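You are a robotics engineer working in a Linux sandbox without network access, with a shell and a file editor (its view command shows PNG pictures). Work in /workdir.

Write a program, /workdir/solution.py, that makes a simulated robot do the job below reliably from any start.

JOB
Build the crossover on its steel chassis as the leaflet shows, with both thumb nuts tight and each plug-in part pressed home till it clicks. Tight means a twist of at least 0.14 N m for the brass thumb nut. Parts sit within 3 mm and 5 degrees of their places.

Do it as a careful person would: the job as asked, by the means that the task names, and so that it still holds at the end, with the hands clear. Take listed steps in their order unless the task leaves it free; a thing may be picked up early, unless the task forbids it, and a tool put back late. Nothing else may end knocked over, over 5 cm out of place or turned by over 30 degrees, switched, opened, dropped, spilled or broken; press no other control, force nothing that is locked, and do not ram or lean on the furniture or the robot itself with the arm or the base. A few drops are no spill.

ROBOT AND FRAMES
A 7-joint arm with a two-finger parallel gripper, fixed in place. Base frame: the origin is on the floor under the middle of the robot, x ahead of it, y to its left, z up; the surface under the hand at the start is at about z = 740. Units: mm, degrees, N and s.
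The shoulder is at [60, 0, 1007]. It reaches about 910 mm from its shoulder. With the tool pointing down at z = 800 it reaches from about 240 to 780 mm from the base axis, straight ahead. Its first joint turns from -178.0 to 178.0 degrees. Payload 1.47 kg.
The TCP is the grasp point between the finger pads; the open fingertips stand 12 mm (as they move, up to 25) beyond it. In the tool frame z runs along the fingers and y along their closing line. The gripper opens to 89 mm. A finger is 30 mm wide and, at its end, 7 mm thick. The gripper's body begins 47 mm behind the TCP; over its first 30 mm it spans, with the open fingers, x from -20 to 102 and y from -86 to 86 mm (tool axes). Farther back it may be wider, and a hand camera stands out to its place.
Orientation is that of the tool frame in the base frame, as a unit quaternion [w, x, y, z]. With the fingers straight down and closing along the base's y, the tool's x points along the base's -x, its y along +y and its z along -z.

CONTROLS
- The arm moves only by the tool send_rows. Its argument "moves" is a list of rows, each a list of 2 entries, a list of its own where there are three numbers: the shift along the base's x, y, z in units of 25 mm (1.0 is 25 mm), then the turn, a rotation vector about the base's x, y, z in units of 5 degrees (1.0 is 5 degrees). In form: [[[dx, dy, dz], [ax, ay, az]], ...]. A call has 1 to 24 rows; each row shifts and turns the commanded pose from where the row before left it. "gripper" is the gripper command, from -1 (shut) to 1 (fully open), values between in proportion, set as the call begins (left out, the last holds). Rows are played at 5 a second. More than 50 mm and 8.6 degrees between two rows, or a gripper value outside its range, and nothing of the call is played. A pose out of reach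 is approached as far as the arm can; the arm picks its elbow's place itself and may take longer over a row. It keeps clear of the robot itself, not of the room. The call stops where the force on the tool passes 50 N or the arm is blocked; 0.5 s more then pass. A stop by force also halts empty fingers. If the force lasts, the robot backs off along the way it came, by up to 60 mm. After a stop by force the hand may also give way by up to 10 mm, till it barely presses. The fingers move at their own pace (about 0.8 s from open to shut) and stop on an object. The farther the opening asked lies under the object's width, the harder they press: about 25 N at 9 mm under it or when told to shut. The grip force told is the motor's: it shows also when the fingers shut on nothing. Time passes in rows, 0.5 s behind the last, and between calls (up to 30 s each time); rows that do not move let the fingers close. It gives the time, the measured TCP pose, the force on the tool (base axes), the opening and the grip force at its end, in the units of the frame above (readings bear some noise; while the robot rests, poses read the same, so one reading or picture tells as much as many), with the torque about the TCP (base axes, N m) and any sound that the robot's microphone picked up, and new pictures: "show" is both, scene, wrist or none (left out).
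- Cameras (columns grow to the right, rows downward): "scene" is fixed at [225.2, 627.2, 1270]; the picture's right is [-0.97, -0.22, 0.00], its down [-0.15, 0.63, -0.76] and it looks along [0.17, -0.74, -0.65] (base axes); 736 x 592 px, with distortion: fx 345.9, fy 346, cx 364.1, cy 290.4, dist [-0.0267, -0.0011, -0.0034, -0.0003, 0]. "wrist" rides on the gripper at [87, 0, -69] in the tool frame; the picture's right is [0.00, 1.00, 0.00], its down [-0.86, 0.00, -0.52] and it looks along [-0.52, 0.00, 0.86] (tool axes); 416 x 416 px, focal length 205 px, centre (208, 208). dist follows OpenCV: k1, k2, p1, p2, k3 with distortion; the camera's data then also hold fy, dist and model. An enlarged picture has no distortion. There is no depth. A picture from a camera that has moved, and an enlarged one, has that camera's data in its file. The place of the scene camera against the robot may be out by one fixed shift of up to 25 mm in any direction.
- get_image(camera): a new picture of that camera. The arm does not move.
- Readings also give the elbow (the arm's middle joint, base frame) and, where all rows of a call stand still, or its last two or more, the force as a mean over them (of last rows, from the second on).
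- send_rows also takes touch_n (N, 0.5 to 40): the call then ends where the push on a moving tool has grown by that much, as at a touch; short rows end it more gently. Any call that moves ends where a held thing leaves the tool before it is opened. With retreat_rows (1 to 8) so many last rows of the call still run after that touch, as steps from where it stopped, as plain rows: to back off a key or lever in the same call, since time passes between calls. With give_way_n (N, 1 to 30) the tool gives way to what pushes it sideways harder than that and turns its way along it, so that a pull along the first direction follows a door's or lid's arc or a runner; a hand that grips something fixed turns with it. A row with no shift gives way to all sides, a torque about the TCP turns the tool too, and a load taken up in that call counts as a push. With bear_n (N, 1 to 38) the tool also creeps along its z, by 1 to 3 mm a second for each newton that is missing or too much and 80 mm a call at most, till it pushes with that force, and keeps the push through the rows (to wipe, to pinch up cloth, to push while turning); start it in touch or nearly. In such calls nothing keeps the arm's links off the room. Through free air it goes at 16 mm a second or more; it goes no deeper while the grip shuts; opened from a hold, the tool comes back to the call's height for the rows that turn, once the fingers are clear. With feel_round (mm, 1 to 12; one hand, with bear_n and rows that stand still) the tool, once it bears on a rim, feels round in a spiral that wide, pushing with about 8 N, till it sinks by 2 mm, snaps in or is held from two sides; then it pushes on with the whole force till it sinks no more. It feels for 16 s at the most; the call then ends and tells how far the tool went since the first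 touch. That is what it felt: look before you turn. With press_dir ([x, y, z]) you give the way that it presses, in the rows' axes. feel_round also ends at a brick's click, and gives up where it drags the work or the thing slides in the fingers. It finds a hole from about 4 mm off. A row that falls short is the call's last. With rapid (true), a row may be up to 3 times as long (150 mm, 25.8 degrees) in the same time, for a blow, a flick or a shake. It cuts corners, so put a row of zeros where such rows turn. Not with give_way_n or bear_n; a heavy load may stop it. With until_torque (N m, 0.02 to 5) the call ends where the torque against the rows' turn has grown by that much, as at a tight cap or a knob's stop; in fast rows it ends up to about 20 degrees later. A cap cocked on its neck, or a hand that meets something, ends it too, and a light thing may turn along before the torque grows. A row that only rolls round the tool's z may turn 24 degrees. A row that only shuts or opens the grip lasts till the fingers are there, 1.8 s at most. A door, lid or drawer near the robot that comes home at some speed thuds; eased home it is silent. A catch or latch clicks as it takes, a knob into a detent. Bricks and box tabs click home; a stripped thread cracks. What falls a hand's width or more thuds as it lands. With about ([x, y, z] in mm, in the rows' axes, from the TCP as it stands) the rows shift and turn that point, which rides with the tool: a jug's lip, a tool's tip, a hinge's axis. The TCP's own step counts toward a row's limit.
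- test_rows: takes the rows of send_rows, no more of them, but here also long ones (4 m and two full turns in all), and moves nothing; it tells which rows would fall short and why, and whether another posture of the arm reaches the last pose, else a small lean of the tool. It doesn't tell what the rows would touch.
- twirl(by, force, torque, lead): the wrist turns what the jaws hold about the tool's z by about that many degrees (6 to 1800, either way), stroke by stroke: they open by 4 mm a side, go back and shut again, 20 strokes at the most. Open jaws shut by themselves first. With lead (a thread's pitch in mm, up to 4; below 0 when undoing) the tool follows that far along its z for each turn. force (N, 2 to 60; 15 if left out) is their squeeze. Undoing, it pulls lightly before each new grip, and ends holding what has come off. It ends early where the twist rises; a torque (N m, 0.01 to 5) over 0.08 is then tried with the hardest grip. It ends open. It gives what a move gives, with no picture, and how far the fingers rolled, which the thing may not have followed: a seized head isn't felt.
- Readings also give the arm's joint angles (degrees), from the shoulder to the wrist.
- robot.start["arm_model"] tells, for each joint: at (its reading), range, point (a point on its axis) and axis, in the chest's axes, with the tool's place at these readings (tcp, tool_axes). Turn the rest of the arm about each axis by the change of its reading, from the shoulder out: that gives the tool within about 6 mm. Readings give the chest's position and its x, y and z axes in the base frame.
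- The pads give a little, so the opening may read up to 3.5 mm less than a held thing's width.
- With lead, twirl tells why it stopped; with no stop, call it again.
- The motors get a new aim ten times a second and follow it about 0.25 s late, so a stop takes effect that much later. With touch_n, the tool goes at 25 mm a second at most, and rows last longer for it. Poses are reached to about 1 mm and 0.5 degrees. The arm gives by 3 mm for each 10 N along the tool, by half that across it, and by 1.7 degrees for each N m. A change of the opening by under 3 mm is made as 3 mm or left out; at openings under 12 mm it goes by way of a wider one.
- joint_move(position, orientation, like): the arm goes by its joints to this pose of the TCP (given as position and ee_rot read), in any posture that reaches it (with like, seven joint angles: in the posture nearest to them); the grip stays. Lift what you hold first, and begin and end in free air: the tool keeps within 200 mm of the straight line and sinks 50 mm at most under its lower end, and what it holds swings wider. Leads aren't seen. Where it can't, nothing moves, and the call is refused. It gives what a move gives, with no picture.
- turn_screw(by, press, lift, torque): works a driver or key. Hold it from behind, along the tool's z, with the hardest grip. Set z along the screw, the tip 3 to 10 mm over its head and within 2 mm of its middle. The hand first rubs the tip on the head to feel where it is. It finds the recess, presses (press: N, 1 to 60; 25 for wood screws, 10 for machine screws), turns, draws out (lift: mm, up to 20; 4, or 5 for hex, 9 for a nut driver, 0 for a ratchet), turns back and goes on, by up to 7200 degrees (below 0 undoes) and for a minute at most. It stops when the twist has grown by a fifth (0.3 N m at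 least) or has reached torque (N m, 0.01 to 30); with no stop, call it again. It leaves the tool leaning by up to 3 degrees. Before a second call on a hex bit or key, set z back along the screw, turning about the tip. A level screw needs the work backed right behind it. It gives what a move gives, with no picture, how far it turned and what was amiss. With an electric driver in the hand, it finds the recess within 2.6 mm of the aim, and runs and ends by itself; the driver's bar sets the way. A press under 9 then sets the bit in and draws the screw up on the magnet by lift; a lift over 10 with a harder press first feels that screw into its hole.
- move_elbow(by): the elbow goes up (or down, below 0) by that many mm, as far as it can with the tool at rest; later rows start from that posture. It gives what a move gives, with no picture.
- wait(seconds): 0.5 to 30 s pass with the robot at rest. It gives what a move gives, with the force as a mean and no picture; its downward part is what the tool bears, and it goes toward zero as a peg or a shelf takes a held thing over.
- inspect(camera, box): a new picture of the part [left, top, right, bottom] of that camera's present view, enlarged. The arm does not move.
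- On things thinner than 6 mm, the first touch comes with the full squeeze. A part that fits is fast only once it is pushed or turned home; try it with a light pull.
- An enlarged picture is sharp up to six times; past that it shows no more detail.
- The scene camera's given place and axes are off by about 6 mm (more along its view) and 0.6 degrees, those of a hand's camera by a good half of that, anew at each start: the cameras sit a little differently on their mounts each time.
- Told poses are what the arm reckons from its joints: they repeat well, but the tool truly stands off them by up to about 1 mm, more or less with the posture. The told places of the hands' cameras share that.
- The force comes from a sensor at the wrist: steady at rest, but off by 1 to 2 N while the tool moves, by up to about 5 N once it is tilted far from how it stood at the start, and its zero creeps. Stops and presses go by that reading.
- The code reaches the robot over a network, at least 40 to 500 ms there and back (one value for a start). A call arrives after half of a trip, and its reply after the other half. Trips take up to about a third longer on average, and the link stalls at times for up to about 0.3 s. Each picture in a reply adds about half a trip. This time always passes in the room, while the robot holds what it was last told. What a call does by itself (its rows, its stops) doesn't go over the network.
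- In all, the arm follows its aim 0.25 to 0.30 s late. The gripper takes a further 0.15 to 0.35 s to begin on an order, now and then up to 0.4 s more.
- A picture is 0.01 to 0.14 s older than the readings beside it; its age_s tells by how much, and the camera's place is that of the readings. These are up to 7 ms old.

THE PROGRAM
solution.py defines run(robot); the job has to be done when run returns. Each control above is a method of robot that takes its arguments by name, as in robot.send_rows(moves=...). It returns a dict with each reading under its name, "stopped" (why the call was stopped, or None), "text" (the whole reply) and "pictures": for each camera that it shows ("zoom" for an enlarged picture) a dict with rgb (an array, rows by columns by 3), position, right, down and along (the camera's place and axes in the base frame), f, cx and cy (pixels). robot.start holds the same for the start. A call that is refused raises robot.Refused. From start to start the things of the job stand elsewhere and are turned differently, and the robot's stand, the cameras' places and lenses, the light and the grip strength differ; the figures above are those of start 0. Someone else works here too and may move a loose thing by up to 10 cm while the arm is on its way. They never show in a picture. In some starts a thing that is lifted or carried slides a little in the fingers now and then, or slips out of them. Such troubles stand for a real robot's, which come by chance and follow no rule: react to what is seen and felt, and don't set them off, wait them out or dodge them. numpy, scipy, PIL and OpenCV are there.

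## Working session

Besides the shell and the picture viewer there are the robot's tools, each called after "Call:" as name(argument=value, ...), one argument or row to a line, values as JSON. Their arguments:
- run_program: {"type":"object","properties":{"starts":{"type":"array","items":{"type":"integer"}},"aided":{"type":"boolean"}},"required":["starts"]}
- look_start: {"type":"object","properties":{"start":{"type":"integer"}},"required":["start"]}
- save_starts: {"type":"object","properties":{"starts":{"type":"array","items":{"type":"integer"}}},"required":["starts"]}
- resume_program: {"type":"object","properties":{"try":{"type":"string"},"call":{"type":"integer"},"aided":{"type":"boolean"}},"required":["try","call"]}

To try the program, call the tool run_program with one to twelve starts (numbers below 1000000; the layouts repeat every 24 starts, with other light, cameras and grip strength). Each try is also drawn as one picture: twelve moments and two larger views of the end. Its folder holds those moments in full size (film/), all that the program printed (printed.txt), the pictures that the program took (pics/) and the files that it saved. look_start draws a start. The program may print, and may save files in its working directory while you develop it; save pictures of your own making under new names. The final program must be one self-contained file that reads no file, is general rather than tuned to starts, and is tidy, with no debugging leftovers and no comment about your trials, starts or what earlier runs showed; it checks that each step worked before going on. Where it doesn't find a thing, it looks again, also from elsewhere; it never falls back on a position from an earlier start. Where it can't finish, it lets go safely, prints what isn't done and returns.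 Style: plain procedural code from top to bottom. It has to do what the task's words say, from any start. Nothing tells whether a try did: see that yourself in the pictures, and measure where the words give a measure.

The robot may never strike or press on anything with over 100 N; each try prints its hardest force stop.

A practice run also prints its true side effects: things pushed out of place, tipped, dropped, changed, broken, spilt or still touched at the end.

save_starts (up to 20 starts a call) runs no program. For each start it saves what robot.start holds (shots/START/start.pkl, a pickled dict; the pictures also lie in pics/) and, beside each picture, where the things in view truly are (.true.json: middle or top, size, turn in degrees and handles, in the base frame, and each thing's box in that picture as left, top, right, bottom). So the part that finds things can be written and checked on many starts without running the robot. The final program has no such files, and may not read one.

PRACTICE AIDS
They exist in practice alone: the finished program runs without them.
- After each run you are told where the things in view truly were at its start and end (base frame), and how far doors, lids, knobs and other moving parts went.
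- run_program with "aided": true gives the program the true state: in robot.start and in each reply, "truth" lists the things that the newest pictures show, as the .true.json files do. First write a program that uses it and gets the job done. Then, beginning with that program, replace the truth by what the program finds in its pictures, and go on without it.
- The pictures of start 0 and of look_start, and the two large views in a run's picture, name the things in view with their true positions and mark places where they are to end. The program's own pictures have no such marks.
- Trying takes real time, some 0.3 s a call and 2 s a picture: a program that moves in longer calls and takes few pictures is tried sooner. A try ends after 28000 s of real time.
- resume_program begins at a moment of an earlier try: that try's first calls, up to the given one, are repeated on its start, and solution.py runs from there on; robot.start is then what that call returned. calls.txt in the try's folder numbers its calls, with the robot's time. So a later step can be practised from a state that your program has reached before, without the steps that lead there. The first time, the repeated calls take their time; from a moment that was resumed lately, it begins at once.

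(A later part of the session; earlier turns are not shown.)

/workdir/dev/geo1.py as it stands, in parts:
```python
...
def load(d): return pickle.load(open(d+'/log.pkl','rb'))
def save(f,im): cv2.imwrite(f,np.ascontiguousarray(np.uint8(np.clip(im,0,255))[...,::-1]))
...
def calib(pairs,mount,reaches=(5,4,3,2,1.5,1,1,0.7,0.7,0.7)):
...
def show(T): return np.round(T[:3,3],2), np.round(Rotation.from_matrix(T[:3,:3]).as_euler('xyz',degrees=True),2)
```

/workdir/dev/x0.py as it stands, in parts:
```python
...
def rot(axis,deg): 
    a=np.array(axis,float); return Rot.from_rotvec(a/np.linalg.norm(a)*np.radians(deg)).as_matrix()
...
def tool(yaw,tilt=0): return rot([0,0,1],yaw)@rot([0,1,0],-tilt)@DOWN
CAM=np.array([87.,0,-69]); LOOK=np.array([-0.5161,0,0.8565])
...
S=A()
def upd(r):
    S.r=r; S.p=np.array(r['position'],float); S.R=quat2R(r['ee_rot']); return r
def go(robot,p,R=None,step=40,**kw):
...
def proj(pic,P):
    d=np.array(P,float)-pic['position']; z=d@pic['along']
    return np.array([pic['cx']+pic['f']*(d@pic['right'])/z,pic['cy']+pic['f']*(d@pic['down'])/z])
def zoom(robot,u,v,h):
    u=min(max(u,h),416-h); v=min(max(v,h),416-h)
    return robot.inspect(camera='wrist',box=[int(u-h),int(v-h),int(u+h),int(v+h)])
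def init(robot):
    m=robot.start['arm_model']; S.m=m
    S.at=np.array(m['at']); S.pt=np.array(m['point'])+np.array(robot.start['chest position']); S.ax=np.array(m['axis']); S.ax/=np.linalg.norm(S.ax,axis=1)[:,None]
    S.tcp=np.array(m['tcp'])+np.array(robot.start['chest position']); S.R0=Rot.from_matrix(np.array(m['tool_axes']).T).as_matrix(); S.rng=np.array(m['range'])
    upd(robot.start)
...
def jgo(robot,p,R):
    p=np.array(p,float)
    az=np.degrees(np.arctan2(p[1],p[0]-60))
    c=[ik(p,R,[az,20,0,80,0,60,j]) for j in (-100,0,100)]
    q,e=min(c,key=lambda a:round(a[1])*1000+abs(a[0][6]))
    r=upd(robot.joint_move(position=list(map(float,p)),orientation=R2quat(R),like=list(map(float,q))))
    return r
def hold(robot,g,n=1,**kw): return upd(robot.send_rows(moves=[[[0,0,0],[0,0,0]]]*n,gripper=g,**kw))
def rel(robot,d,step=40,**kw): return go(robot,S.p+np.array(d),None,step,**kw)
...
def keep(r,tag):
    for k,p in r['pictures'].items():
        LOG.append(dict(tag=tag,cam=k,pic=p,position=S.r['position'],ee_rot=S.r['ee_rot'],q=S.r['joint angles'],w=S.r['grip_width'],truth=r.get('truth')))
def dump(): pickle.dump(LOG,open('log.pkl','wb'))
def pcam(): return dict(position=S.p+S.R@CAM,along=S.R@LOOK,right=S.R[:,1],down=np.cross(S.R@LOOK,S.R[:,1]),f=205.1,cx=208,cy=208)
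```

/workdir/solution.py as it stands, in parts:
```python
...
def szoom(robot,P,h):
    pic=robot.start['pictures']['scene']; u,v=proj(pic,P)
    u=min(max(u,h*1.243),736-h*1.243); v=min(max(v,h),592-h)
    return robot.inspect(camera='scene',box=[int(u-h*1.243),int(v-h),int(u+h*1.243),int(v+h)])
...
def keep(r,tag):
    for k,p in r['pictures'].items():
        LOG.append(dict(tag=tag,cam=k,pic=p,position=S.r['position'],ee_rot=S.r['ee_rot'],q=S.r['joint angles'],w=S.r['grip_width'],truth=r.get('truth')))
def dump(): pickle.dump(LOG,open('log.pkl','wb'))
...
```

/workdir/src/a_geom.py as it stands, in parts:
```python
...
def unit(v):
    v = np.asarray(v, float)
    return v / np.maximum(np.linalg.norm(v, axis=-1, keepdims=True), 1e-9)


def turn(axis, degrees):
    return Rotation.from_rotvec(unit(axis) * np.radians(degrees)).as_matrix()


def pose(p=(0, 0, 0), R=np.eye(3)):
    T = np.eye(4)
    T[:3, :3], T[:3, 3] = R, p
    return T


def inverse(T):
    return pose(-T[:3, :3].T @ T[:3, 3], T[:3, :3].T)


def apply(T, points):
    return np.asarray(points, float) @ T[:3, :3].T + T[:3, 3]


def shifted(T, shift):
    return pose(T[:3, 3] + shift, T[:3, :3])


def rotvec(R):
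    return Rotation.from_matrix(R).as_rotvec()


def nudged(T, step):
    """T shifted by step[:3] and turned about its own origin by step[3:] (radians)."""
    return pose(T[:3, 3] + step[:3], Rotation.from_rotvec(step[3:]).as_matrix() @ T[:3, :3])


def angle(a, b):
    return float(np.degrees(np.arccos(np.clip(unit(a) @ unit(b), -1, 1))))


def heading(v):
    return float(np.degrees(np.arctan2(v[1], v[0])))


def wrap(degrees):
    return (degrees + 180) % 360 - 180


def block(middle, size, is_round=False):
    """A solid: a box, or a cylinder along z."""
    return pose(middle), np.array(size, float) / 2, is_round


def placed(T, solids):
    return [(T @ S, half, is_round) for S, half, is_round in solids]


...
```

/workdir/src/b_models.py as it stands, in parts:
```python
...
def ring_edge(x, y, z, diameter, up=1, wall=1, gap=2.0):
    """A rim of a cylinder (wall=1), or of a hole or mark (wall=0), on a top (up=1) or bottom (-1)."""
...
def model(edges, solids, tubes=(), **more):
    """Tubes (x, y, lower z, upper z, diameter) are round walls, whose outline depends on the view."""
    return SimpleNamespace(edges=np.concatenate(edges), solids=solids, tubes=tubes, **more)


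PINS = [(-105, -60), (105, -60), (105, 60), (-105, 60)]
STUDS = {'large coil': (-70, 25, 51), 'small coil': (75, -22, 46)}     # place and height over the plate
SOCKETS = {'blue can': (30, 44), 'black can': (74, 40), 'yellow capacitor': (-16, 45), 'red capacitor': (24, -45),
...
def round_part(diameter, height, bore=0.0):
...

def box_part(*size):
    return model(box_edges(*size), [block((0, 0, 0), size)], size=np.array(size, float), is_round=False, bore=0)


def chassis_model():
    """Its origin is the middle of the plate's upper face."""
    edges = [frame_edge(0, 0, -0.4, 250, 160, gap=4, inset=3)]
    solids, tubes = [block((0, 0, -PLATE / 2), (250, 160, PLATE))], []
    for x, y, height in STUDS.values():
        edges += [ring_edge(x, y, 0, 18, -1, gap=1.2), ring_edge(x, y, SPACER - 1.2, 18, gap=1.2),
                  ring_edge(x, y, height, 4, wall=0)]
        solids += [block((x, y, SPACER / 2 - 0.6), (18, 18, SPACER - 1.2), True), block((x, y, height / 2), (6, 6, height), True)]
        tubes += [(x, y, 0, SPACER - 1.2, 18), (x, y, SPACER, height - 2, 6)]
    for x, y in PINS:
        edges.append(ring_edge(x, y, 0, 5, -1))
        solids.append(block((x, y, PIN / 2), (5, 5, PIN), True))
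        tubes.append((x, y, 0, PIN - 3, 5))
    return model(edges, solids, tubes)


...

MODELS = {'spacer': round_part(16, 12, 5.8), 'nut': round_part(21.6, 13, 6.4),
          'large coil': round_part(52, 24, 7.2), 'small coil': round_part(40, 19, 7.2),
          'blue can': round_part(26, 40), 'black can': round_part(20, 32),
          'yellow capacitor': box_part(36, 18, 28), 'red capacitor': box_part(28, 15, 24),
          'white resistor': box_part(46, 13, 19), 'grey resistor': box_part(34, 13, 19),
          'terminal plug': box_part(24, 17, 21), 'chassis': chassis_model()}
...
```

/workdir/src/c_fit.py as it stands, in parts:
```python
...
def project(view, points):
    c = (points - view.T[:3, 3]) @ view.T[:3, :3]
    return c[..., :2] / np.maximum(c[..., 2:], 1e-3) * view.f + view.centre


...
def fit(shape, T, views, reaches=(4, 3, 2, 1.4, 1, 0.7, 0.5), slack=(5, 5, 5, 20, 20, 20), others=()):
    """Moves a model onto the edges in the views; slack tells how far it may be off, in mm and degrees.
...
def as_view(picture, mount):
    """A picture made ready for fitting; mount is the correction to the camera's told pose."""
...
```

View /workdir/pics/a.png

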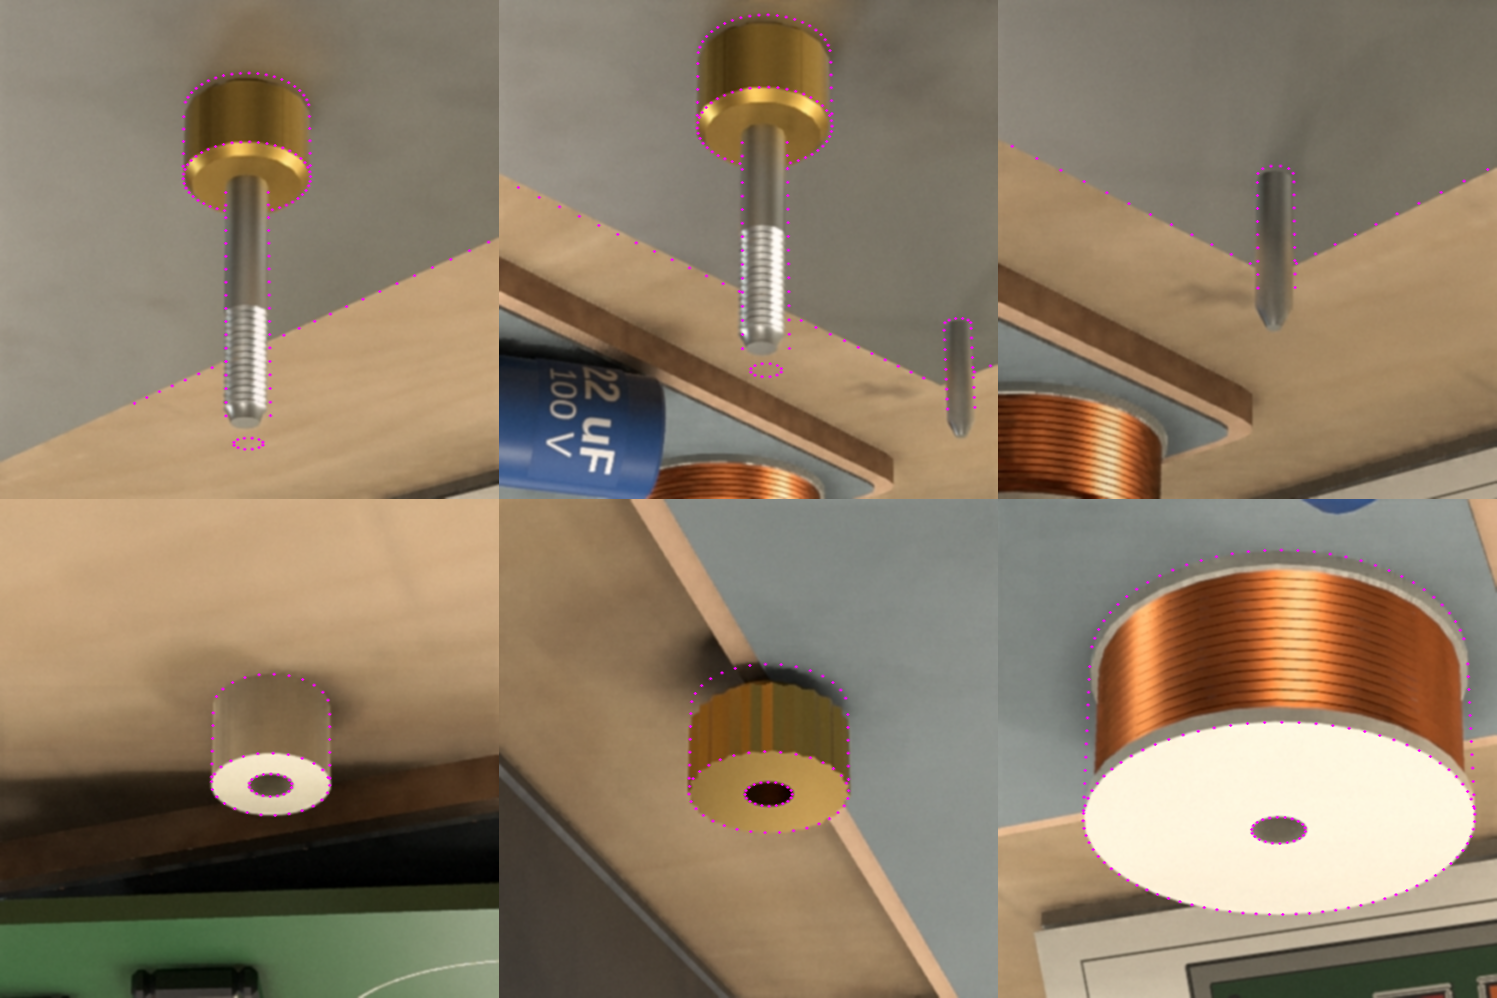

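```bash
cd /workdir; sed -i "s/(-70, 25, 51), 'small coil': (75, -22, 46)/(-70, 25, 48), 'small coil': (75, -22, 43)/; s/ring_edge(x, y, 0, 18, -1, gap=1.2)/ring_edge(x, y, 1.2, 18, -1, gap=1.2)/" src/b_models.py; cat > dev/geo4.py <<'EOF'
exec(open('/workdir/dev/geo1.py').read())
for s,z0 in ((0,755),(4,748),(19,752)):
  L=load(f'runs/007_start{s}')
  tr={t['name']:t for e in L if e['truth'] for t in e['truth']}
  t=tr['crossover chassis']; views=[as_view(e['pic'],np.eye(4)) for e in L if e['tag']=='crossover chassis']
  T=pose(t['centre'][:2]+[z0],turn(Z,t['yaw']))
  pr=[[MODELS['chassis'],T,views]]; m,sup=calib(pr,np.eye(4),(5,4,3,3,2,2,1.5,1,1,.7,.5,.5)); print(s,sup,show(m),show(pr[0][1]))
  T=pr[0][1]
  for v in views: print('  view',np.round(v.T[:3,3]),*show(fit(MODELS['chassis'],T,[v],(1.5,1,1,.7,.7),slack=(5,5,5,.01,.01,1))[0]))
  vs=[as_view(e['pic'],m) for e in L if e['tag']=='tile'][4:8]
  T2,sup=fit(MODELS['chassis'],T,vs,(3,2,1.5,1,1,.7,.7),slack=(5,5,5,.01,.01,1)); print('  tiles',np.round(vs[0].T[:3,3]),*show(T2),sup)
L=load('runs/007_start19')
import json
from PIL import Image
a=[]
for s in (8,11,18):
    st=pickle.load(open(f'shots/{s}/start.pkl','rb'))
    for t in json.load(open(f'shots/{s}/pics/000_scene.true.json'))['things']:
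        if 'nut' in t['name'] and t['tilt']==90: print(s,t)
EOF
python3 dev/geo4.py
```

```text
0 [0.43 0.4  0.46 0.3  0.43] (array([2.03, 0.7 , 0.43]), array([-0.05,  0.17,  0.04])) (array([599.34, 128.16, 755.25]), array([-0.13,  0.06, 11.62]))
  view [543.  76. 999.] [599.4  128.16 755.24] [-0.13  0.06 11.63]
  view [634.  59. 998.] [599.33 127.97 755.63] [-0.13  0.07 11.63]
  view [675. 144. 999.] [598.83 128.24 754.56] [-0.13  0.06 11.64]
  view [604. 205. 999.] [599.28 128.14 755.52] [-0.13  0.06 11.63]
  view [527. 152. 998.] [599.39 128.12 754.81] [-0.13  0.06 11.59]
  tiles [ 672.  128. 1093.] [598.83 128.14 753.22] [-0.13  0.07 11.65] 0.5494534794249767
4 [0.4  0.38 0.34 0.49 0.37] (array([1.54, 1.17, 0.68]), array([0.27, 0.11, 0.02])) (array([637.11, 167.64, 748.08]), array([-2.000e-02,  1.300e-01,  9.863e+01]))
  view [583. 113. 998.] [637.4  167.88 747.63] [-2.000e-02  1.300e-01  9.862e+01]
  view [676. 101. 998.] [637.16 167.82 747.95] [-2.000e-02  1.300e-01  9.877e+01]
  view [712. 187. 999.] [637.22 167.64 748.18] [-2.000e-02  1.300e-01  9.874e+01]
  view [637. 243. 999.] [637.15 167.71 748.34] [-2.000e-02  1.300e-01  9.859e+01]
  view [564. 187. 999.] [636.84 167.59 748.29] [-2.000e-02  1.300e-01  9.858e+01]
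  tiles [ 672.  128. 1093.] [637.71 167.62 746.92] [-2.000e-02  1.300e-01  9.862e+01] 0.4479555933458548
19 [0.36 0.35 0.41 0.4  0.43] (array([3.24, 0.88, 0.5 ]), array([-0.03,  0.13,  0.01])) (array([761.72, 160.14, 752.1 ]), array([2.000e-02, 1.000e-02, 9.671e+01]))
  view [656. 100. 999.] [761.85 159.86 752.12] [2.000e-02 1.000e-02 9.675e+01]
  view [757.  82. 999.] [762.03 160.21 751.78] [2.000e-02 1.000e-02 9.677e+01]
  view [806. 167. 999.] [761.64 159.85 751.44] [2.000e-02 1.000e-02 9.669e+01]
  view [730. 228. 999.] [761.63 159.82 751.76] [2.000e-02 1.000e-02 9.668e+01]
  view [642. 174. 999.] [761.48 160.14 752.46] [2.000e-02 1.000e-02 9.671e+01]
  tiles [ 671.  126. 1093.] [762.73 160.19 752.07] [2.000e-02 1.000e-02 9.685e+01] 0.4279722318171962
8 {'name': 'brass thumb nut', 'centre': [849.0, -215.0, 751.0], 'size': [22.0, 22.0, 13.0], 'yaw': -94.0, 'tilt': 90, 'foot_top_z': [735.0, 766.0], 'box': [346, 216, 353, 224]}
11 {'name': 'brass thumb nut', 'centre': [727.0, -242.0, 751.0], 'size': [22.0, 22.0, 13.0], 'yaw': -175.0, 'tilt': 90, 'foot_top_z': [737.0, 764.0], 'box': [418, 189, 426, 197]}
18 {'name': 'brass thumb nut', 'centre': [757.0, -192.0, 751.0], 'size': [22.0, 22.0, 13.0], 'yaw': 180.0, 'tilt': 90, 'foot_top_z': [737.0, 764.0], 'box': [346, 187, 353, 195]}
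```

```bash
cd /workdir; cat > dev/t1.py <<'EOF'
def view(robot,c,yaw,elev,d,h,tag):
    ray=rot([0,1,0],14)@LOOK
    R=tool(yaw,elev-17); p=np.array(c,float)-R@ray*d-R@CAM
    try: jgo(robot,p,R)
    except robot.Refused as e: print(tag,e); return
    hold(robot,1,2)
    u,v=proj(pcam(),c); keep(zoom(robot,u,v,h),tag)
def run(robot):
    init(robot)
    T=robot.start['truth']
    def th(n,k=0): return [t for t in T if t['name']==n][k]
    ch=th('crossover chassis')
    def on(t,x,y,z): return np.r_[np.array(t['centre'][:2])+(rot([0,0,1],t['yaw'])@[x,y,0])[:2],z]
    jgo(robot,[600,100,860],tool(180)); cmd=np.array([600,100,860.])
    def step(d,n=1,z=0):
        nonlocal cmd
        r=upd(robot.send_rows(moves=[[list(np.array(d)/n/25),[0,0,0]]]*n+[[[0,0,0],[0,0,0]]]*z)); cmd=cmd+d
        a=S.p-cmd; t=r['time']
        r=upd(robot.wait(seconds=0.5)); print(d,n,z,np.round(a,1),np.round(S.p-cmd,1),r['ee_rot'],t)
    step([0,0,0]);step([0,0,0])
    for i in range(5): step([0.3,0,0])
    for i in range(4): step([0,-0.5,0])
    step([0,0,-20],2);step([0,0,20],2);step([0,0,-20],2,2);step([0,0,-3],3);step([0,0,-3],3);step([60,0,0],2);step([-60,0,0],2,3);step([0,2,0]);step([2,0,0])
    for z in (850,930,1010):
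        go(robot,[ch['centre'][0]-15,ch['centre'][1],z],tool(180)); hold(robot,1,2)
        keep(zoom(robot,208,140,140),'far')
    n=th('brass thumb nut',0)
    view(robot,n['centre'],-20,50,200,35,'nut');view(robot,n['centre'],-110,50,200,35,'nut');view(robot,n['centre'],180,0,170,35,'nut')
    view(robot,th('brass thumb nut',1)['centre'],-20,70,230,35,'nut')
    for k in range(2):
      for x,y in ((-70,25),(75,-22)):
        ch=[t for t in hold(robot,-0.2,1,show='scene')['truth'] if t['name']=='crossover chassis'][0]
        p=on(ch,x,y,850); jgo(robot,p,tool(180,-8)); go(robot,p-[3,0,72],step=20,touch_n=8)
        r=hold(robot,-1); print(ch['centre'],ch['yaw'],r['grip_width'],r['contact_force'])
        r=rel(robot,[-50,0,0],step=5); print(r['contact_force'],r['wrist_torque'],r['position'])
        hold(robot,-0.2); rel(robot,[0,0,70])
    dump()
EOF
cat dev/x0.py dev/t1.py > solution.py
```

```text
(no output)
```

Call:
run_program(
  starts=[11],
  aided=true,
)

```text
start 11: the program ran to its end; ended at 153 s after 88 calls; force stops 0; side effects: none; picture: runs/009_start11/film.png
truly, at the start (base frame, mm): crossover chassis middle [685.0, 162.0, 770.0], turned -85.0 degrees; nylon spacer middle [648.0, 582.0, 754.0], turned -58.0 degrees; nylon spacer middle [533.0, 350.0, 746.0], turned -165.0 degrees; circuit board middle [554.0, 435.0, 770.0], turned 144.0 degrees; large copper coil middle [740.0, -35.0, 760.0], turned -90.0 degrees; small copper coil middle [790.0, -129.0, 756.0], turned 19.0 degrees; brass thumb nut middle [727.0, -242.0, 751.0], turned -175.0 degrees; brass thumb nut middle [671.0, -213.0, 754.0], turned -56.0 degrees; can capacitor middle [670.0, -30.0, 768.0], turned -90.0 degrees; can capacitor middle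 [527.0, -90.0, 750.0], turned -130.0 degrees; film capacitor middle [590.0, -152.0, 757.0], turned 6.0 degrees; film capacitor middle [535.0, -174.0, 752.0], turned 167.0 degrees; ceramic resistor middle [615.0, -197.0, 754.0], turned 166.0 degrees; ceramic resistor middle [660.0, -76.0, 754.0], turned 125.0 degrees; terminal plug middle [539.0, -40.0, 755.0], turned 41.0 degrees; blue shorts middle [453.0, -393.0, 830.0], its own corners (two of the hem, then the upper outer ends) [[473.0, -349.0, 807.0], [324.0, -366.0, 765.0], [343.0, -462.0, 773.0], [486.0, -469.0, 764.0]], the middle of its top edge [385.0, -405.0, 780.0], 18% lying open
truly, at the end (base frame, mm): crossover chassis middle [567.0, 153.0, 770.0], turned -87.0 degrees; nylon spacer middle [648.0, 582.0, 754.0], turned -58.0 degrees; nylon spacer middle [533.0, 350.0, 746.0], turned -165.0 degrees; circuit board middle [554.0, 435.0, 770.0], turned 144.0 degrees; large copper coil middle [740.0, -35.0, 760.0], turned -90.0 degrees; small copper coil middle [790.0, -129.0, 756.0], turned 19.0 degrees; brass thumb nut middle [727.0, -242.0, 751.0], turned -175.0 degrees; brass thumb nut middle [671.0, -213.0, 754.0], turned -56.0 degrees; can capacitor middle [670.0, -30.0, 768.0], turned -90.0 degrees; can capacitor middle [527.0, -90.0, 750.0], turned -130.0 degrees; film capacitor middle [590.0, -152.0, 757.0], turned 6.0 degrees; film capacitor middle [535.0, -174.0, 752.0], turned 167.0 degrees; ceramic resistor middle [615.0, -197.0, 754.0], turned 166.0 degrees; ceramic resistor middle [660.0, -76.0, 754.0], turned 125.0 degrees; terminal plug middle [539.0, -40.0, 755.0], turned 41.0 degrees; component board middle [665.0, -110.0, 744.0], turned -90.0 degrees
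[0, 0, 0] 1 0 [ 0.2 -0.2 -0.3] [ 0.2 -0.2 -0.4] [0.0, 1.0, 0.002, -0.002] 4.5
[0, 0, 0] 1 0 [ 0.2 -0.2 -0.4] [ 0.2 -0.2 -0.4] [0.0, 1.0, 0.002, -0.002] 7.1
[0.3, 0, 0] 1 0 [-0.1 -0.2 -0.4] [-0.1 -0.2 -0.4] [0.0, 1.0, 0.002, -0.002] 9.7
[0.3, 0, 0] 1 0 [-0.4 -0.2 -0.4] [-0.4 -0.2 -0.4] [0.0, 1.0, 0.002, -0.002] 12.3
[0.3, 0, 0] 1 0 [-0.7 -0.2 -0.4] [-0.7 -0.2 -0.4] [0.0, 1.0, 0.002, -0.002] 14.8
[0.3, 0, 0] 1 0 [ 0.4 -0.2 -0.4] [ 0.3 -0.2 -0.4] [0.0, 1.0, 0.002, -0.002] 17.4
[0.3, 0, 0] 1 0 [ 0.  -0.2 -0.4] [ 0.  -0.2 -0.4] [0.0, 1.0, 0.002, -0.002] 20.0
[0, -0.5, 0] 1 0 [ 0.   0.3 -0.4] [ 0.   0.3 -0.4] [0.0, 1.0, 0.002, -0.002] 22.5
[0, -0.5, 0] 1 0 [ 0.2 -0.6 -0.4] [ 0.1 -0.5 -0.4] [0.0, 1.0, 0.002, -0.002] 25.0
[0, -0.5, 0] 1 0 [ 0.1  0.  -0.4] [ 0.1  0.  -0.4] [0.0, 1.0, 0.002, -0.002] 27.8
[0, -0.5, 0] 1 0 [ 0.1  0.5 -0.4] [ 0.1  0.5 -0.4] [0.0, 1.0, 0.002, -0.002] 30.2
[0, 0, -20] 2 0 [-0.4 -0.1 -0.1] [-0.2 -0.1  0.2] [0.0, 1.0, 0.002, -0.002] 33.0
[0, 0, 20] 2 0 [-0.1  0.1 -0.1] [-0.1  0.1 -0.2] [0.0, 1.0, 0.002, -0.002] 35.7
[0, 0, -20] 2 2 [-0.4 -0.1  0. ] [-0.3 -0.1  0.1] [0.0, 1.0, 0.002, -0.002] 38.9
[0, 0, -3] 3 0 [ 0.   0.2 -0.2] [ 0.   0.1 -0.1] [0.0, 1.0, 0.002, -0.002] 41.9
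[0, 0, -3] 3 0 [0.1 0.1 0.5] [0.1 0.1 0.6] [0.0, 1.0, 0.002, -0.002] 44.8
[60, 0, 0] 2 0 [ 0.  -0.1  0.4] [-0.7 -0.1 -0.3] [0.0, 1.0, 0.002, -0.002] 47.5
[-60, 0, 0] 2 3 [ 0.  -0.2  0. ] [ 0.1 -0.2 -0.1] [0.0, 1.0, 0.002, -0.002] 50.8
[0, 2, 0] 1 0 [-0.6  0.1 -0.2] [-0.6 -0.1 -0.2] [0.0, 1.0, 0.001, -0.002] 53.4
[2, 0, 0] 1 0 [ 0.3 -0.3 -0.3] [ 0.2 -0.3 -0.2] [0.0, 1.0, 0.002, -0.002] 56.1
nut it found no way there; nothing moved
[685.0, 162.0, 770.0] -85.0 17.2 [1.6, 1.7, 0.8]
[9.2, 2.3, 0.1] [-0.14, 0.0, 0.22] [655.5, 231.7, 778.5]
[655.0, 158.0, 770.0] -74.0 18.0 [0.4, 1.2, -0.1]
[9.0, 0.8, 0.1] [0.09, -0.12, 0.03] [606.4, 78.0, 778.7]
[626.0, 154.0, 770.0] -86.0 16.8 [0.3, 0.0, 0.1]
[7.9, 0.9, 0.1] [0.02, -0.34, 0.25] [596.7, 225.7, 779.1]
[596.0, 152.0, 770.0] -75.0 17.6 [0.1, -2.9, 0.3]
[8.0, 0.7, 0.0] [0.03, -0.14, 0.12] [545.9, 76.4, 778.8]
```

```bash
cd /workdir; head -24 runs/009*/printed.txt;  python3 - <<'EOF'
exec(open('/workdir/dev/geo1.py').read())
L=load('runs/009_start11')
save('pics/a.png',np.hstack([e['pic']['rgb'] for e in L if e['tag']=='nut']))
for e in L:
    if e['tag']=='far':
        v=as_view(e['pic'],np.eye(4))
        print(v.T[:3,3],max((fit(MODELS['chassis'],pose([685+dx,162+dy,748+dz],turn(Z,-85)),[v],(5,4,3,2,1.5,1,1,.7,.7),slack=(5,5,5,.1,.1,1)) for dx in (-3,3) for dy in (-3,3) for dz in (-4,4)),key=lambda a:a[1])[0][:3,3])
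EOF
```

```text
[0, 0, 0] 1 0 [ 0.2 -0.2 -0.3] [ 0.2 -0.2 -0.4] [0.0, 1.0, 0.002, -0.002] 4.5
[0, 0, 0] 1 0 [ 0.2 -0.2 -0.4] [ 0.2 -0.2 -0.4] [0.0, 1.0, 0.002, -0.002] 7.1
[0.3, 0, 0] 1 0 [-0.1 -0.2 -0.4] [-0.1 -0.2 -0.4] [0.0, 1.0, 0.002, -0.002] 9.7
[0.3, 0, 0] 1 0 [-0.4 -0.2 -0.4] [-0.4 -0.2 -0.4] [0.0, 1.0, 0.002, -0.002] 12.3
[0.3, 0, 0] 1 0 [-0.7 -0.2 -0.4] [-0.7 -0.2 -0.4] [0.0, 1.0, 0.002, -0.002] 14.8
[0.3, 0, 0] 1 0 [ 0.4 -0.2 -0.4] [ 0.3 -0.2 -0.4] [0.0, 1.0, 0.002, -0.002] 17.4
[0.3, 0, 0] 1 0 [ 0.  -0.2 -0.4] [ 0.  -0.2 -0.4] [0.0, 1.0, 0.002, -0.002] 20.0
[0, -0.5, 0] 1 0 [ 0.   0.3 -0.4] [ 0.   0.3 -0.4] [0.0, 1.0, 0.002, -0.002] 22.5
[0, -0.5, 0] 1 0 [ 0.2 -0.6 -0.4] [ 0.1 -0.5 -0.4] [0.0, 1.0, 0.002, -0.002] 25.0
[0, -0.5, 0] 1 0 [ 0.1  0.  -0.4] [ 0.1  0.  -0.4] [0.0, 1.0, 0.002, -0.002] 27.8
[0, -0.5, 0] 1 0 [ 0.1  0.5 -0.4] [ 0.1  0.5 -0.4] [0.0, 1.0, 0.002, -0.002] 30.2
[0, 0, -20] 2 0 [-0.4 -0.1 -0.1] [-0.2 -0.1  0.2] [0.0, 1.0, 0.002, -0.002] 33.0
[0, 0, 20] 2 0 [-0.1  0.1 -0.1] [-0.1  0.1 -0.2] [0.0, 1.0, 0.002, -0.002] 35.7
[0, 0, -20] 2 2 [-0.4 -0.1  0. ] [-0.3 -0.1  0.1] [0.0, 1.0, 0.002, -0.002] 38.9
[0, 0, -3] 3 0 [ 0.   0.2 -0.2] [ 0.   0.1 -0.1] [0.0, 1.0, 0.002, -0.002] 41.9
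[0, 0, -3] 3 0 [0.1 0.1 0.5] [0.1 0.1 0.6] [0.0, 1.0, 0.002, -0.002] 44.8
[60, 0, 0] 2 0 [ 0.  -0.1  0.4] [-0.7 -0.1 -0.3] [0.0, 1.0, 0.002, -0.002] 47.5
[-60, 0, 0] 2 3 [ 0.  -0.2  0. ] [ 0.1 -0.2 -0.1] [0.0, 1.0, 0.002, -0.002] 50.8
[0, 2, 0] 1 0 [-0.6  0.1 -0.2] [-0.6 -0.1 -0.2] [0.0, 1.0, 0.001, -0.002] 53.4
[2, 0, 0] 1 0 [ 0.3 -0.3 -0.3] [ 0.2 -0.3 -0.2] [0.0, 1.0, 0.002, -0.002] 56.1
nut it found no way there; nothing moved
[685.0, 162.0, 770.0] -85.0 17.2 [1.6, 1.7, 0.8]
[9.2, 2.3, 0.1] [-0.14, 0.0, 0.22] [655.5, 231.7, 778.5]
[655.0, 158.0, 770.0] -74.0 18.0 [0.4, 1.2, -0.1]
[756.2 162.7 920.1] [684.58017816 160.56663847 751.1735042 ]
[757.6 162.7 999.7] [685.34854267 161.42617361 751.81598345]
[ 757.1  162.3 1079. ] [685.18596373 161.54178696 750.61007043]
```

View /workdir/pics/a.png

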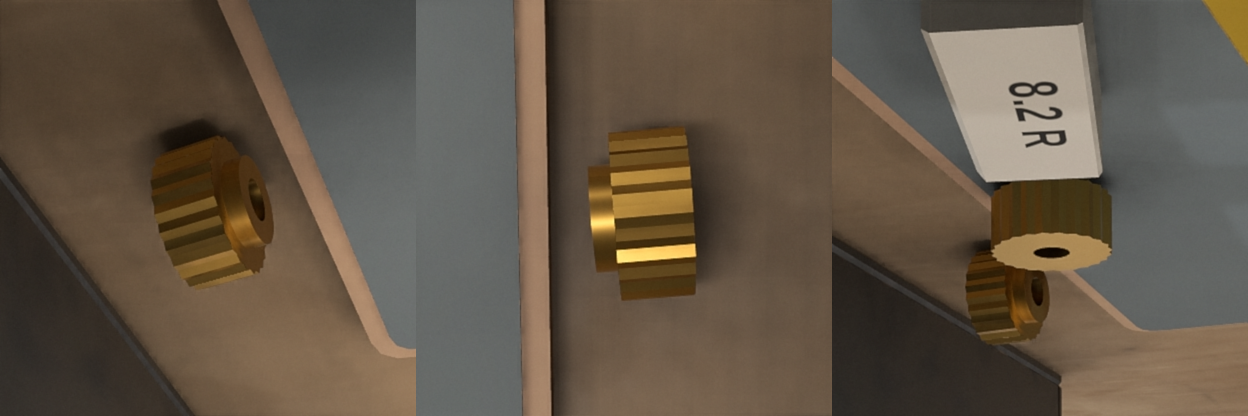

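```bash
cd /workdir
python3 - <<'EOF'
s=open('src/b_models.py').read()
s=s.replace('''def box_part(''','''def thumb_nut():
    """A knurled head on a short neck, which goes down."""
    edges = [ring_edge(0, 0, 6.5, 21.6), ring_edge(0, 0, -3.5, 21.6, -1), ring_edge(0, 0, -6.5, 14, -1)]
    edges += [ring_edge(0, 0, up * 6.5, 6.4, up, wall=0, gap=1.0) for up in (-1, 1)]
    solids = [block((0, 0, 1.5), (21.6, 21.6, 10), True), block((0, 0, -5), (14, 14, 3), True)]
    return model(edges, solids, [(0, 0, -3.5, 6.5, 21.6), (0, 0, -7, -3.5, 14)],
                 size=np.array([21.6, 21.6, 13]), is_round=True, bore=6.4)


def box_part(''').replace("'nut': round_part(21.6, 13, 6.4)","'nut': thumb_nut()")
open('src/b_models.py','w').write(s)
EOF
cat > src/d_arm.py <<'EOF'

# ---------------------------------------------------------------- the arm and the hand

class Setback(Exception):
    """Something did not go as planned; the step is tried again from a new look."""


arm = SimpleNamespace()       # the robot, its last readings, its commanded pose and what it holds
world = SimpleNamespace()     # what is known of the bench

OPEN = 88.8
CAMERA = pose((87, 0, -69), Rotation.from_matrix(np.array([[0, 1, 0], [-0.857, 0, -0.516], [-0.516, 0, 0.857]]).T).as_matrix())
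DOWN = np.diag([1.0, -1.0, -1.0])     # fingers down, camera on the far side


def fingertip(width):
    """How far the fingertips stand beyond the TCP; they swing on 55 mm links."""
    return float(np.sqrt(55 ** 2 - (width / 2 - 9) ** 2) - 30.1)


def finger_solids(width):
    tip, solids = fingertip(width), []
    for side in (-1, 1):
        for low, high, inner, outer, across in ((0, 19, 0, 7, 30), (19, 38, 0, 13, 31), (38, 70, 1, 33, 22)):
            middle = (0, side * (width + inner + outer) / 2, tip - (low + high) / 2)
            solids.append(block(middle, (across, outer - inner, high - low)))
    return solids


def body_solids(width):
    return [block((0, 0, -70), (42, max(width + 84, 100), 46)), block((0, 0, -122), (76, 96, 90)),
            block((86, 0, -75), (36, 44, 44)), block((55, 0, -105), (50, 24, 40)), block((-55, 0, -110), (40, 44, 56))]


def skin(solids, gap):
    """Points all over the faces of some boxes."""
    points = []
    for S, half, _ in solids:
        grid = np.stack(np.meshgrid(*(np.linspace(-h, h, int(np.ceil(2 * h / gap)) + 1) for h in half)), -1).reshape(-1, 3)
        points.append(apply(S, grid[np.isclose(np.abs(grid), half).any(1)]))
    return np.concatenate(points)


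def forward(joints):
    """The tool's pose, and a point on each joint's axis with that axis."""
    turns = Rotation.from_rotvec(arm.axes * np.radians(joints - arm.rest)[:, None]).as_matrix()
    T, points, axes = np.eye(4), [], []
    for point, axis, R in zip(arm.points, arm.axes, turns):
        points.append(apply(T, point))
        axes.append(T[:3, :3] @ axis)
        T = T @ pose(point - R @ point, R)
    return T @ arm.rest_tool, np.array(points), np.array(axes)


def tool_pose(p, yaw, tilt=0.0):
    """Fingers down with the camera towards the heading yaw; a positive tilt raises the camera."""
    return pose(p, turn(Z, yaw) @ turn(Y, -tilt) @ DOWN)


def bearing(p):
    return heading(p - arm.points[0])


def radius(p):
    return np.linalg.norm((p - arm.points[0])[..., :2], axis=-1)


def roll_and_lean(T):
    """Splits a tool's orientation into its roll from the arm's own heading and its lean from the vertical."""
    z = T[:3, 2]
    lean = unit(np.cross(-Z, z)) * np.radians(angle(-Z, z))
    yaw = heading(Rotation.from_rotvec(-lean).apply(T[:3, 0]))
    return wrap(yaw - bearing(T[:3, 3])), turn(Z, -yaw) @ lean


def posture(T):
    """Joint angles that reach T with the elbow up and clear of all limits, or None."""
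    roll = roll_and_lean(T)[0]
    if abs(roll) > 160 or radius(T[:3, 3] - 247 * T[:3, 2]) > 720:
        return None
    joints, free = np.array([bearing(T[:3, 3]), 30, 0, 90, 0, 60, -roll]), [0, 1, 3, 4, 5, 6]
    for _ in range(30):
        at, points, axes = forward(joints)
        miss = np.r_[T[:3, 3] - at[:3, 3], 300 * rotvec(T[:3, :3] @ at[:3, :3].T)]
        if np.linalg.norm(miss) < 0.5:
            within = (joints > arm.limits[:, 0] + 8) & (joints < arm.limits[:, 1] - 8)
            return joints if within.all() and np.linalg.norm(points[5] - points[1]) < 636 else None
        J = np.c_[np.cross(axes, at[:3, 3] - points), 300 * axes].T[:, free]
        step = np.degrees(np.linalg.solve(J.T @ J + 100 * np.eye(6), J.T @ miss))
        joints[free] += step * min(1, 20 / np.abs(step).max())
    return None


def read(reply):
    w, x, y, z = reply['ee_rot']
    arm.T = pose(reply['position'], Rotation.from_quat([x, y, z, w]).as_matrix())
    arm.joints, arm.width = np.array(reply['joint angles']), reply['grip_width']
    arm.force, arm.text = np.array(reply['contact_force']), reply['text']
    return reply


def control(name, **arguments):
    """A call that leaves the tool wherever it comes to rest."""
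    reply = read(getattr(arm.robot, name)(**arguments))
    arm.aim = arm.T
    return reply


def between(a, b, s):
    """The pose at the share s of the way from a to b; the wrist rolls the way that its joint allows."""
    (roll_a, lean_a), (roll_b, lean_b) = roll_and_lean(a), roll_and_lean(b)
    p = a[:3, 3] + s * (b[:3, 3] - a[:3, 3])
    lean = Rotation.from_rotvec(lean_a + s * (lean_b - lean_a)).as_matrix()
    return pose(p, turn(Z, bearing(p) + roll_a + s * (roll_b - roll_a)) @ lean @ DOWN)


def row(a, b):
    return [((b[:3, 3] - a[:3, 3]) / 25).tolist(), (np.degrees(rotvec(b[:3, :3] @ a[:3, :3].T)) / 5).tolist()]


def leg(a, b, pace):
    """Poses from a to b, one for each row."""
    for count in itertools.count(max(1, int(np.ceil(np.linalg.norm(b[:3, 3] - a[:3, 3]) / pace)))):
        poses = [between(a, b, i / count) for i in range(count + 1)]
        if all(np.linalg.norm(row(p, q)[1]) < 1.68 for p, q in zip(poses, poses[1:])):
            return poses[1:]


def follow(goals, pace=45.0, width=None, **options):
    """Moves through the goals in straight lines, by pace mm a row. Gives why it stopped early, or None."""
    poses = [arm.aim]
    for goal in goals:
        poses += leg(poses[-1], goal, pace)
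    if width is not None:
        options['gripper'] = float(np.clip(2 * width / OPEN - 1, -1, 1))
    for i in range(0, len(poses) - 1, 24):
        part = poses[i:i + 25]
        reply = read(arm.robot.send_rows(moves=[row(a, b) for a, b in zip(part, part[1:])], **options))
        if reply['stopped']:
            arm.aim = arm.T
            return reply['stopped']
    miss = np.r_[arm.T[:3, 3] - poses[-1][:3, 3], rotvec(arm.T[:3, :3] @ poses[-1][:3, :3].T)]
    arm.aim = nudged(poses[-1], miss * (0.3 if np.linalg.norm(miss[:3]) < 1.5 else 1.0))
    return None


def move(*goals, **options):
    stopped = follow(goals, **options)
    if stopped:
        raise Setback(f'a move was cut short: {stopped}')


def grip(width):
    move(arm.aim, width=width)


def lowest(T):
    """The height of the lowest point of the hand, with what it holds, at the pose T."""
    solids = finger_solids(40) + body_solids(OPEN)
    if arm.held:
        solids += placed(arm.hold, arm.held.shape.solids)
    return min(S[2, 3] - np.abs(S[2, :3]) @ half for S, half, _ in placed(T, solids))


def raised(T):
    """T, lifted until the hand passes over all that stands on the bench."""
    return shifted(T, Z * max(0.0, world.table + 72 - lowest(T)))


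def travel(goal, width=None):
    """Straight up, across and down to the goal."""
    start, end = raised(arm.aim), raised(goal)
    way = [raised(between(start, end, s)) for s in (0, 0.25, 0.5, 0.75)] + [end, goal]
    if abs(roll_and_lean(start)[1] - roll_and_lean(end)[1]).max() < 0.1:
        way = [start, end, goal]
    way = [b for a, b in zip([arm.aim] + way, way) if not np.allclose(a, b, atol=1e-3)]
    move(*way, goal, width=width)
    if abs(arm.joints[2]) > 25 and arm.joints[1] > 15:
        read(arm.robot.move_elbow(by=100))
    if np.linalg.norm(arm.T[:3, 3] - goal[:3, 3]) > 3:
        move(goal, goal)
    if np.linalg.norm(arm.T[:3, 3] - goal[:3, 3]) > 6:
        raise Setback('the arm did not get there')


def swing_to(goal):
    """Goes by the joints, which leaves the elbow up."""
    x, y, z, w = Rotation.from_matrix(goal[:3, :3]).as_quat().tolist()
    control('joint_move', position=goal[:3, 3].tolist(), orientation=[w, x, y, z], like=posture(goal).tolist())


def wake(robot):
    described, chest = robot.start['arm_model'], np.array(robot.start['chest position'])
    arm.robot, arm.held, arm.hold, arm.mount = robot, None, None, np.eye(4)
    arm.rest, arm.limits = np.array(described['at']), np.array(described['range'])
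    arm.points, arm.axes = np.array(described['point']) + chest, unit(described['axis'])
    arm.rest_tool = pose(described['tcp'] + chest, Rotation.from_matrix(np.array(described['tool_axes']).T).as_matrix())
    read(robot.start)
    arm.aim = arm.T


def snap(box):
    """An enlarged picture from the wrist camera, with the hand's own outline masked."""
    view = as_view(arm.robot.inspect(camera='wrist', box=[int(round(b)) for b in box])['pictures']['zoom'], arm.mount)
    view.tool, view.width = view.told @ inverse(CAMERA), arm.width
    mask_hand(view)
    return view


def mask_hand(view):
    for solid in finger_solids(view.width) + body_solids(view.width)[:1]:
        corners = project(view, apply(view.tool, skin([solid], 200)))
        cv2.fillConvexPoly(view.masked, cv2.convexHull(np.int32(np.clip(corners, -5000, 5000))), 1)
    grow = 2 * int(view.f * 0.008) + 1
    view.masked = cv2.dilate(view.masked, np.ones((grow, grow), np.uint8))


def snap_at(point, half_size):
    """A picture of what lies within half_size mm of a point."""
    start = arm.robot.start['pictures']['wrist']
    side = start['rgb'].shape[0]
    seen = apply(inverse(arm.T @ CAMERA @ arm.mount), point)
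    half = np.clip(half_size * start['f'] / seen[2], side / 12 + 1, side / 2)
    u, v = np.clip(seen[:2] / seen[2] * start['f'] + (start['cx'], start['cy']), half, side - half)
    return snap((u - half, v - half, u + half, v + half))

EOF
cat > dev/log.py <<'EOF'

# ---- dev logging
import pickle, time
LOG=[]; TAG=['']
_as_view=as_view
def as_view(picture,mount):
    LOG.append(dict(tag=TAG[0],pic=picture,mount=mount.copy(),width=arm.width,q=arm.joints.tolist(),T=arm.T.copy()))
    return _as_view(picture,mount)
def dump(**kw): pickle.dump(LOG+([kw] if kw else []),open('log.pkl','wb'))
EOF
cat > dev/t1.py <<'EOF'
def run(robot):
    wake(robot); world.table=740.
    truth={}
    def note(r):
        for t in r.get('truth',[]):
            if 'size' in t: truth[(t['name'],tuple(t['centre']))]=t
    note(robot.start)
    orig=robot.inspect
    def insp(**kw):
        r=orig(**kw); note(r); return r
    robot.inspect=insp
    TAG[0]='survey'
    st=[(545,y,25) for y in (-270,-90,90,270,450)]+[(490,y,10) for y in (540,360,180,0,-180)]
    for i,(x,y,t) in enumerate(st):
        g=tool_pose((x+(45 if abs(y)<300 and t>20 else 0),y,1010),0,t)
        swing_to(g) if i==0 else travel(g)
        snap((88,0,328,240))
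    t0=robot.wait(seconds=0.5)['time']
    TAG[0]='calib'
    c=np.array([t for t in truth.values() if 'chassis' in t['name']][0]['centre'])
    p=c*min(1,600/radius(c)); p[2]=900
    for roll in (-135,-45,45,135):
        travel(tool_pose(p,bearing(p)+roll)); snap_at(c-[0,0,20],165)
    rng=np.random.default_rng(1); bad=[]
    todo=[t for t in truth.values() if t['size'][0]<60]
    todo.sort(key=lambda t:t['centre'][1])
    for t in todo:
        c=np.array(t['centre']); TAG[0]=t
        for k in range(2):
            roll=rng.uniform(-80,80)*k
            for roll,tilt in [(roll,0),(roll,12),(0,12),(0,24),(0,36)]:
                g=tool_pose(c,bearing(c)+roll,tilt)
                g=raised(g@pose([-30*(1-k),60*(1-k)*np.sign(c[1]),-20]))
                if posture(g) is not None and lowest(g)>800: break
            try: travel(g)
            except Setback as e: bad.append((t['name'],str(e)[:80])); continue
            snap_at(c,65)
    dump(truth=list(truth.values()))
    print(t0,bad,arm.joints)
EOF
cat src/[a-d]*.py dev/log.py dev/t1.py > solution.py
cat > dev/mock.py <<'EOF'
# minimal kinematic mock to catch crashes before a real run
import sys,pickle,json,numpy as np,runpy
from scipy.spatial.transform import Rotation as Rot
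class Mock:
    class Refused(Exception): pass
    def __init__(s,k):
        s.start=pickle.load(open(f'/workdir/shots/{k}/start.pkl','rb')); s.start['truth']=json.load(open(f'/workdir/shots/{k}/pics/000_scene.true.json'))['things']
        s.p=np.array(s.start['position']); q=s.start['ee_rot']; s.R=Rot.from_quat(q[1:]+q[:1]); s.t=0; s.w=88.8; s.n=0
    def rep(s):
        q=s.R.as_quat(); s.n+=1; s.t+=0.7
        return {'position':s.p.tolist(),'ee_rot':[q[3],*q[:3]],'joint angles':[0,20,0,90,0,60,0],'grip_width':s.w,'contact_force':[0,0,0],'text':'','stopped':None,'time':s.t,'pictures':{}}
    def send_rows(s,moves,gripper=None,**k):
        assert 1<=len(moves)<=24; json.dumps([moves,gripper,k])
        for d,a in moves:
            assert np.linalg.norm(d)<=2 and np.linalg.norm(a)<=1.72
            s.p=s.p+25*np.array(d); s.R=Rot.from_rotvec(5*np.array(a),degrees=True)*s.R; s.t+=0.2
        if gripper is not None: s.w=44.4*(1+gripper)
        return s.rep()
    def joint_move(s,position,orientation,like):
        json.dumps([position,orientation,like]); s.p=np.array(position); s.R=Rot.from_quat(orientation[1:]+orientation[:1]); return s.rep()
    def wait(s,seconds): return s.rep()
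    def inspect(s,camera,box):
        json.dumps(box); assert min(box)>=0 and max(box)<=416,box
        R=s.R.as_matrix(); k=416/(box[2]-box[0])
        return {'pictures':{'zoom':dict(rgb=s.start['pictures']['wrist']['rgb'],position=s.p+R@[87,0,-69],right=R[:,1],down=R@[-.857,0,-.516],along=R@[-.516,0,.857],f=205*k,cx=(208-box[0])*k,cy=(208-box[1])*k)}}
import os; os.chdir('/tmp')
m=Mock(int(sys.argv[1])); runpy.run_path('/workdir/solution.py')['run'](m); print('ok',m.n,m.t)
EOF
python3 dev/mock.py 8; python3 dev/mock.py 11
```

```text
16.899999999999984 [] [ 0 20  0 90  0 60  0]
ok 43 90.70000000000057
16.899999999999984 [] [ 0 20  0 90  0 60  0]
ok 41 89.90000000000057
```

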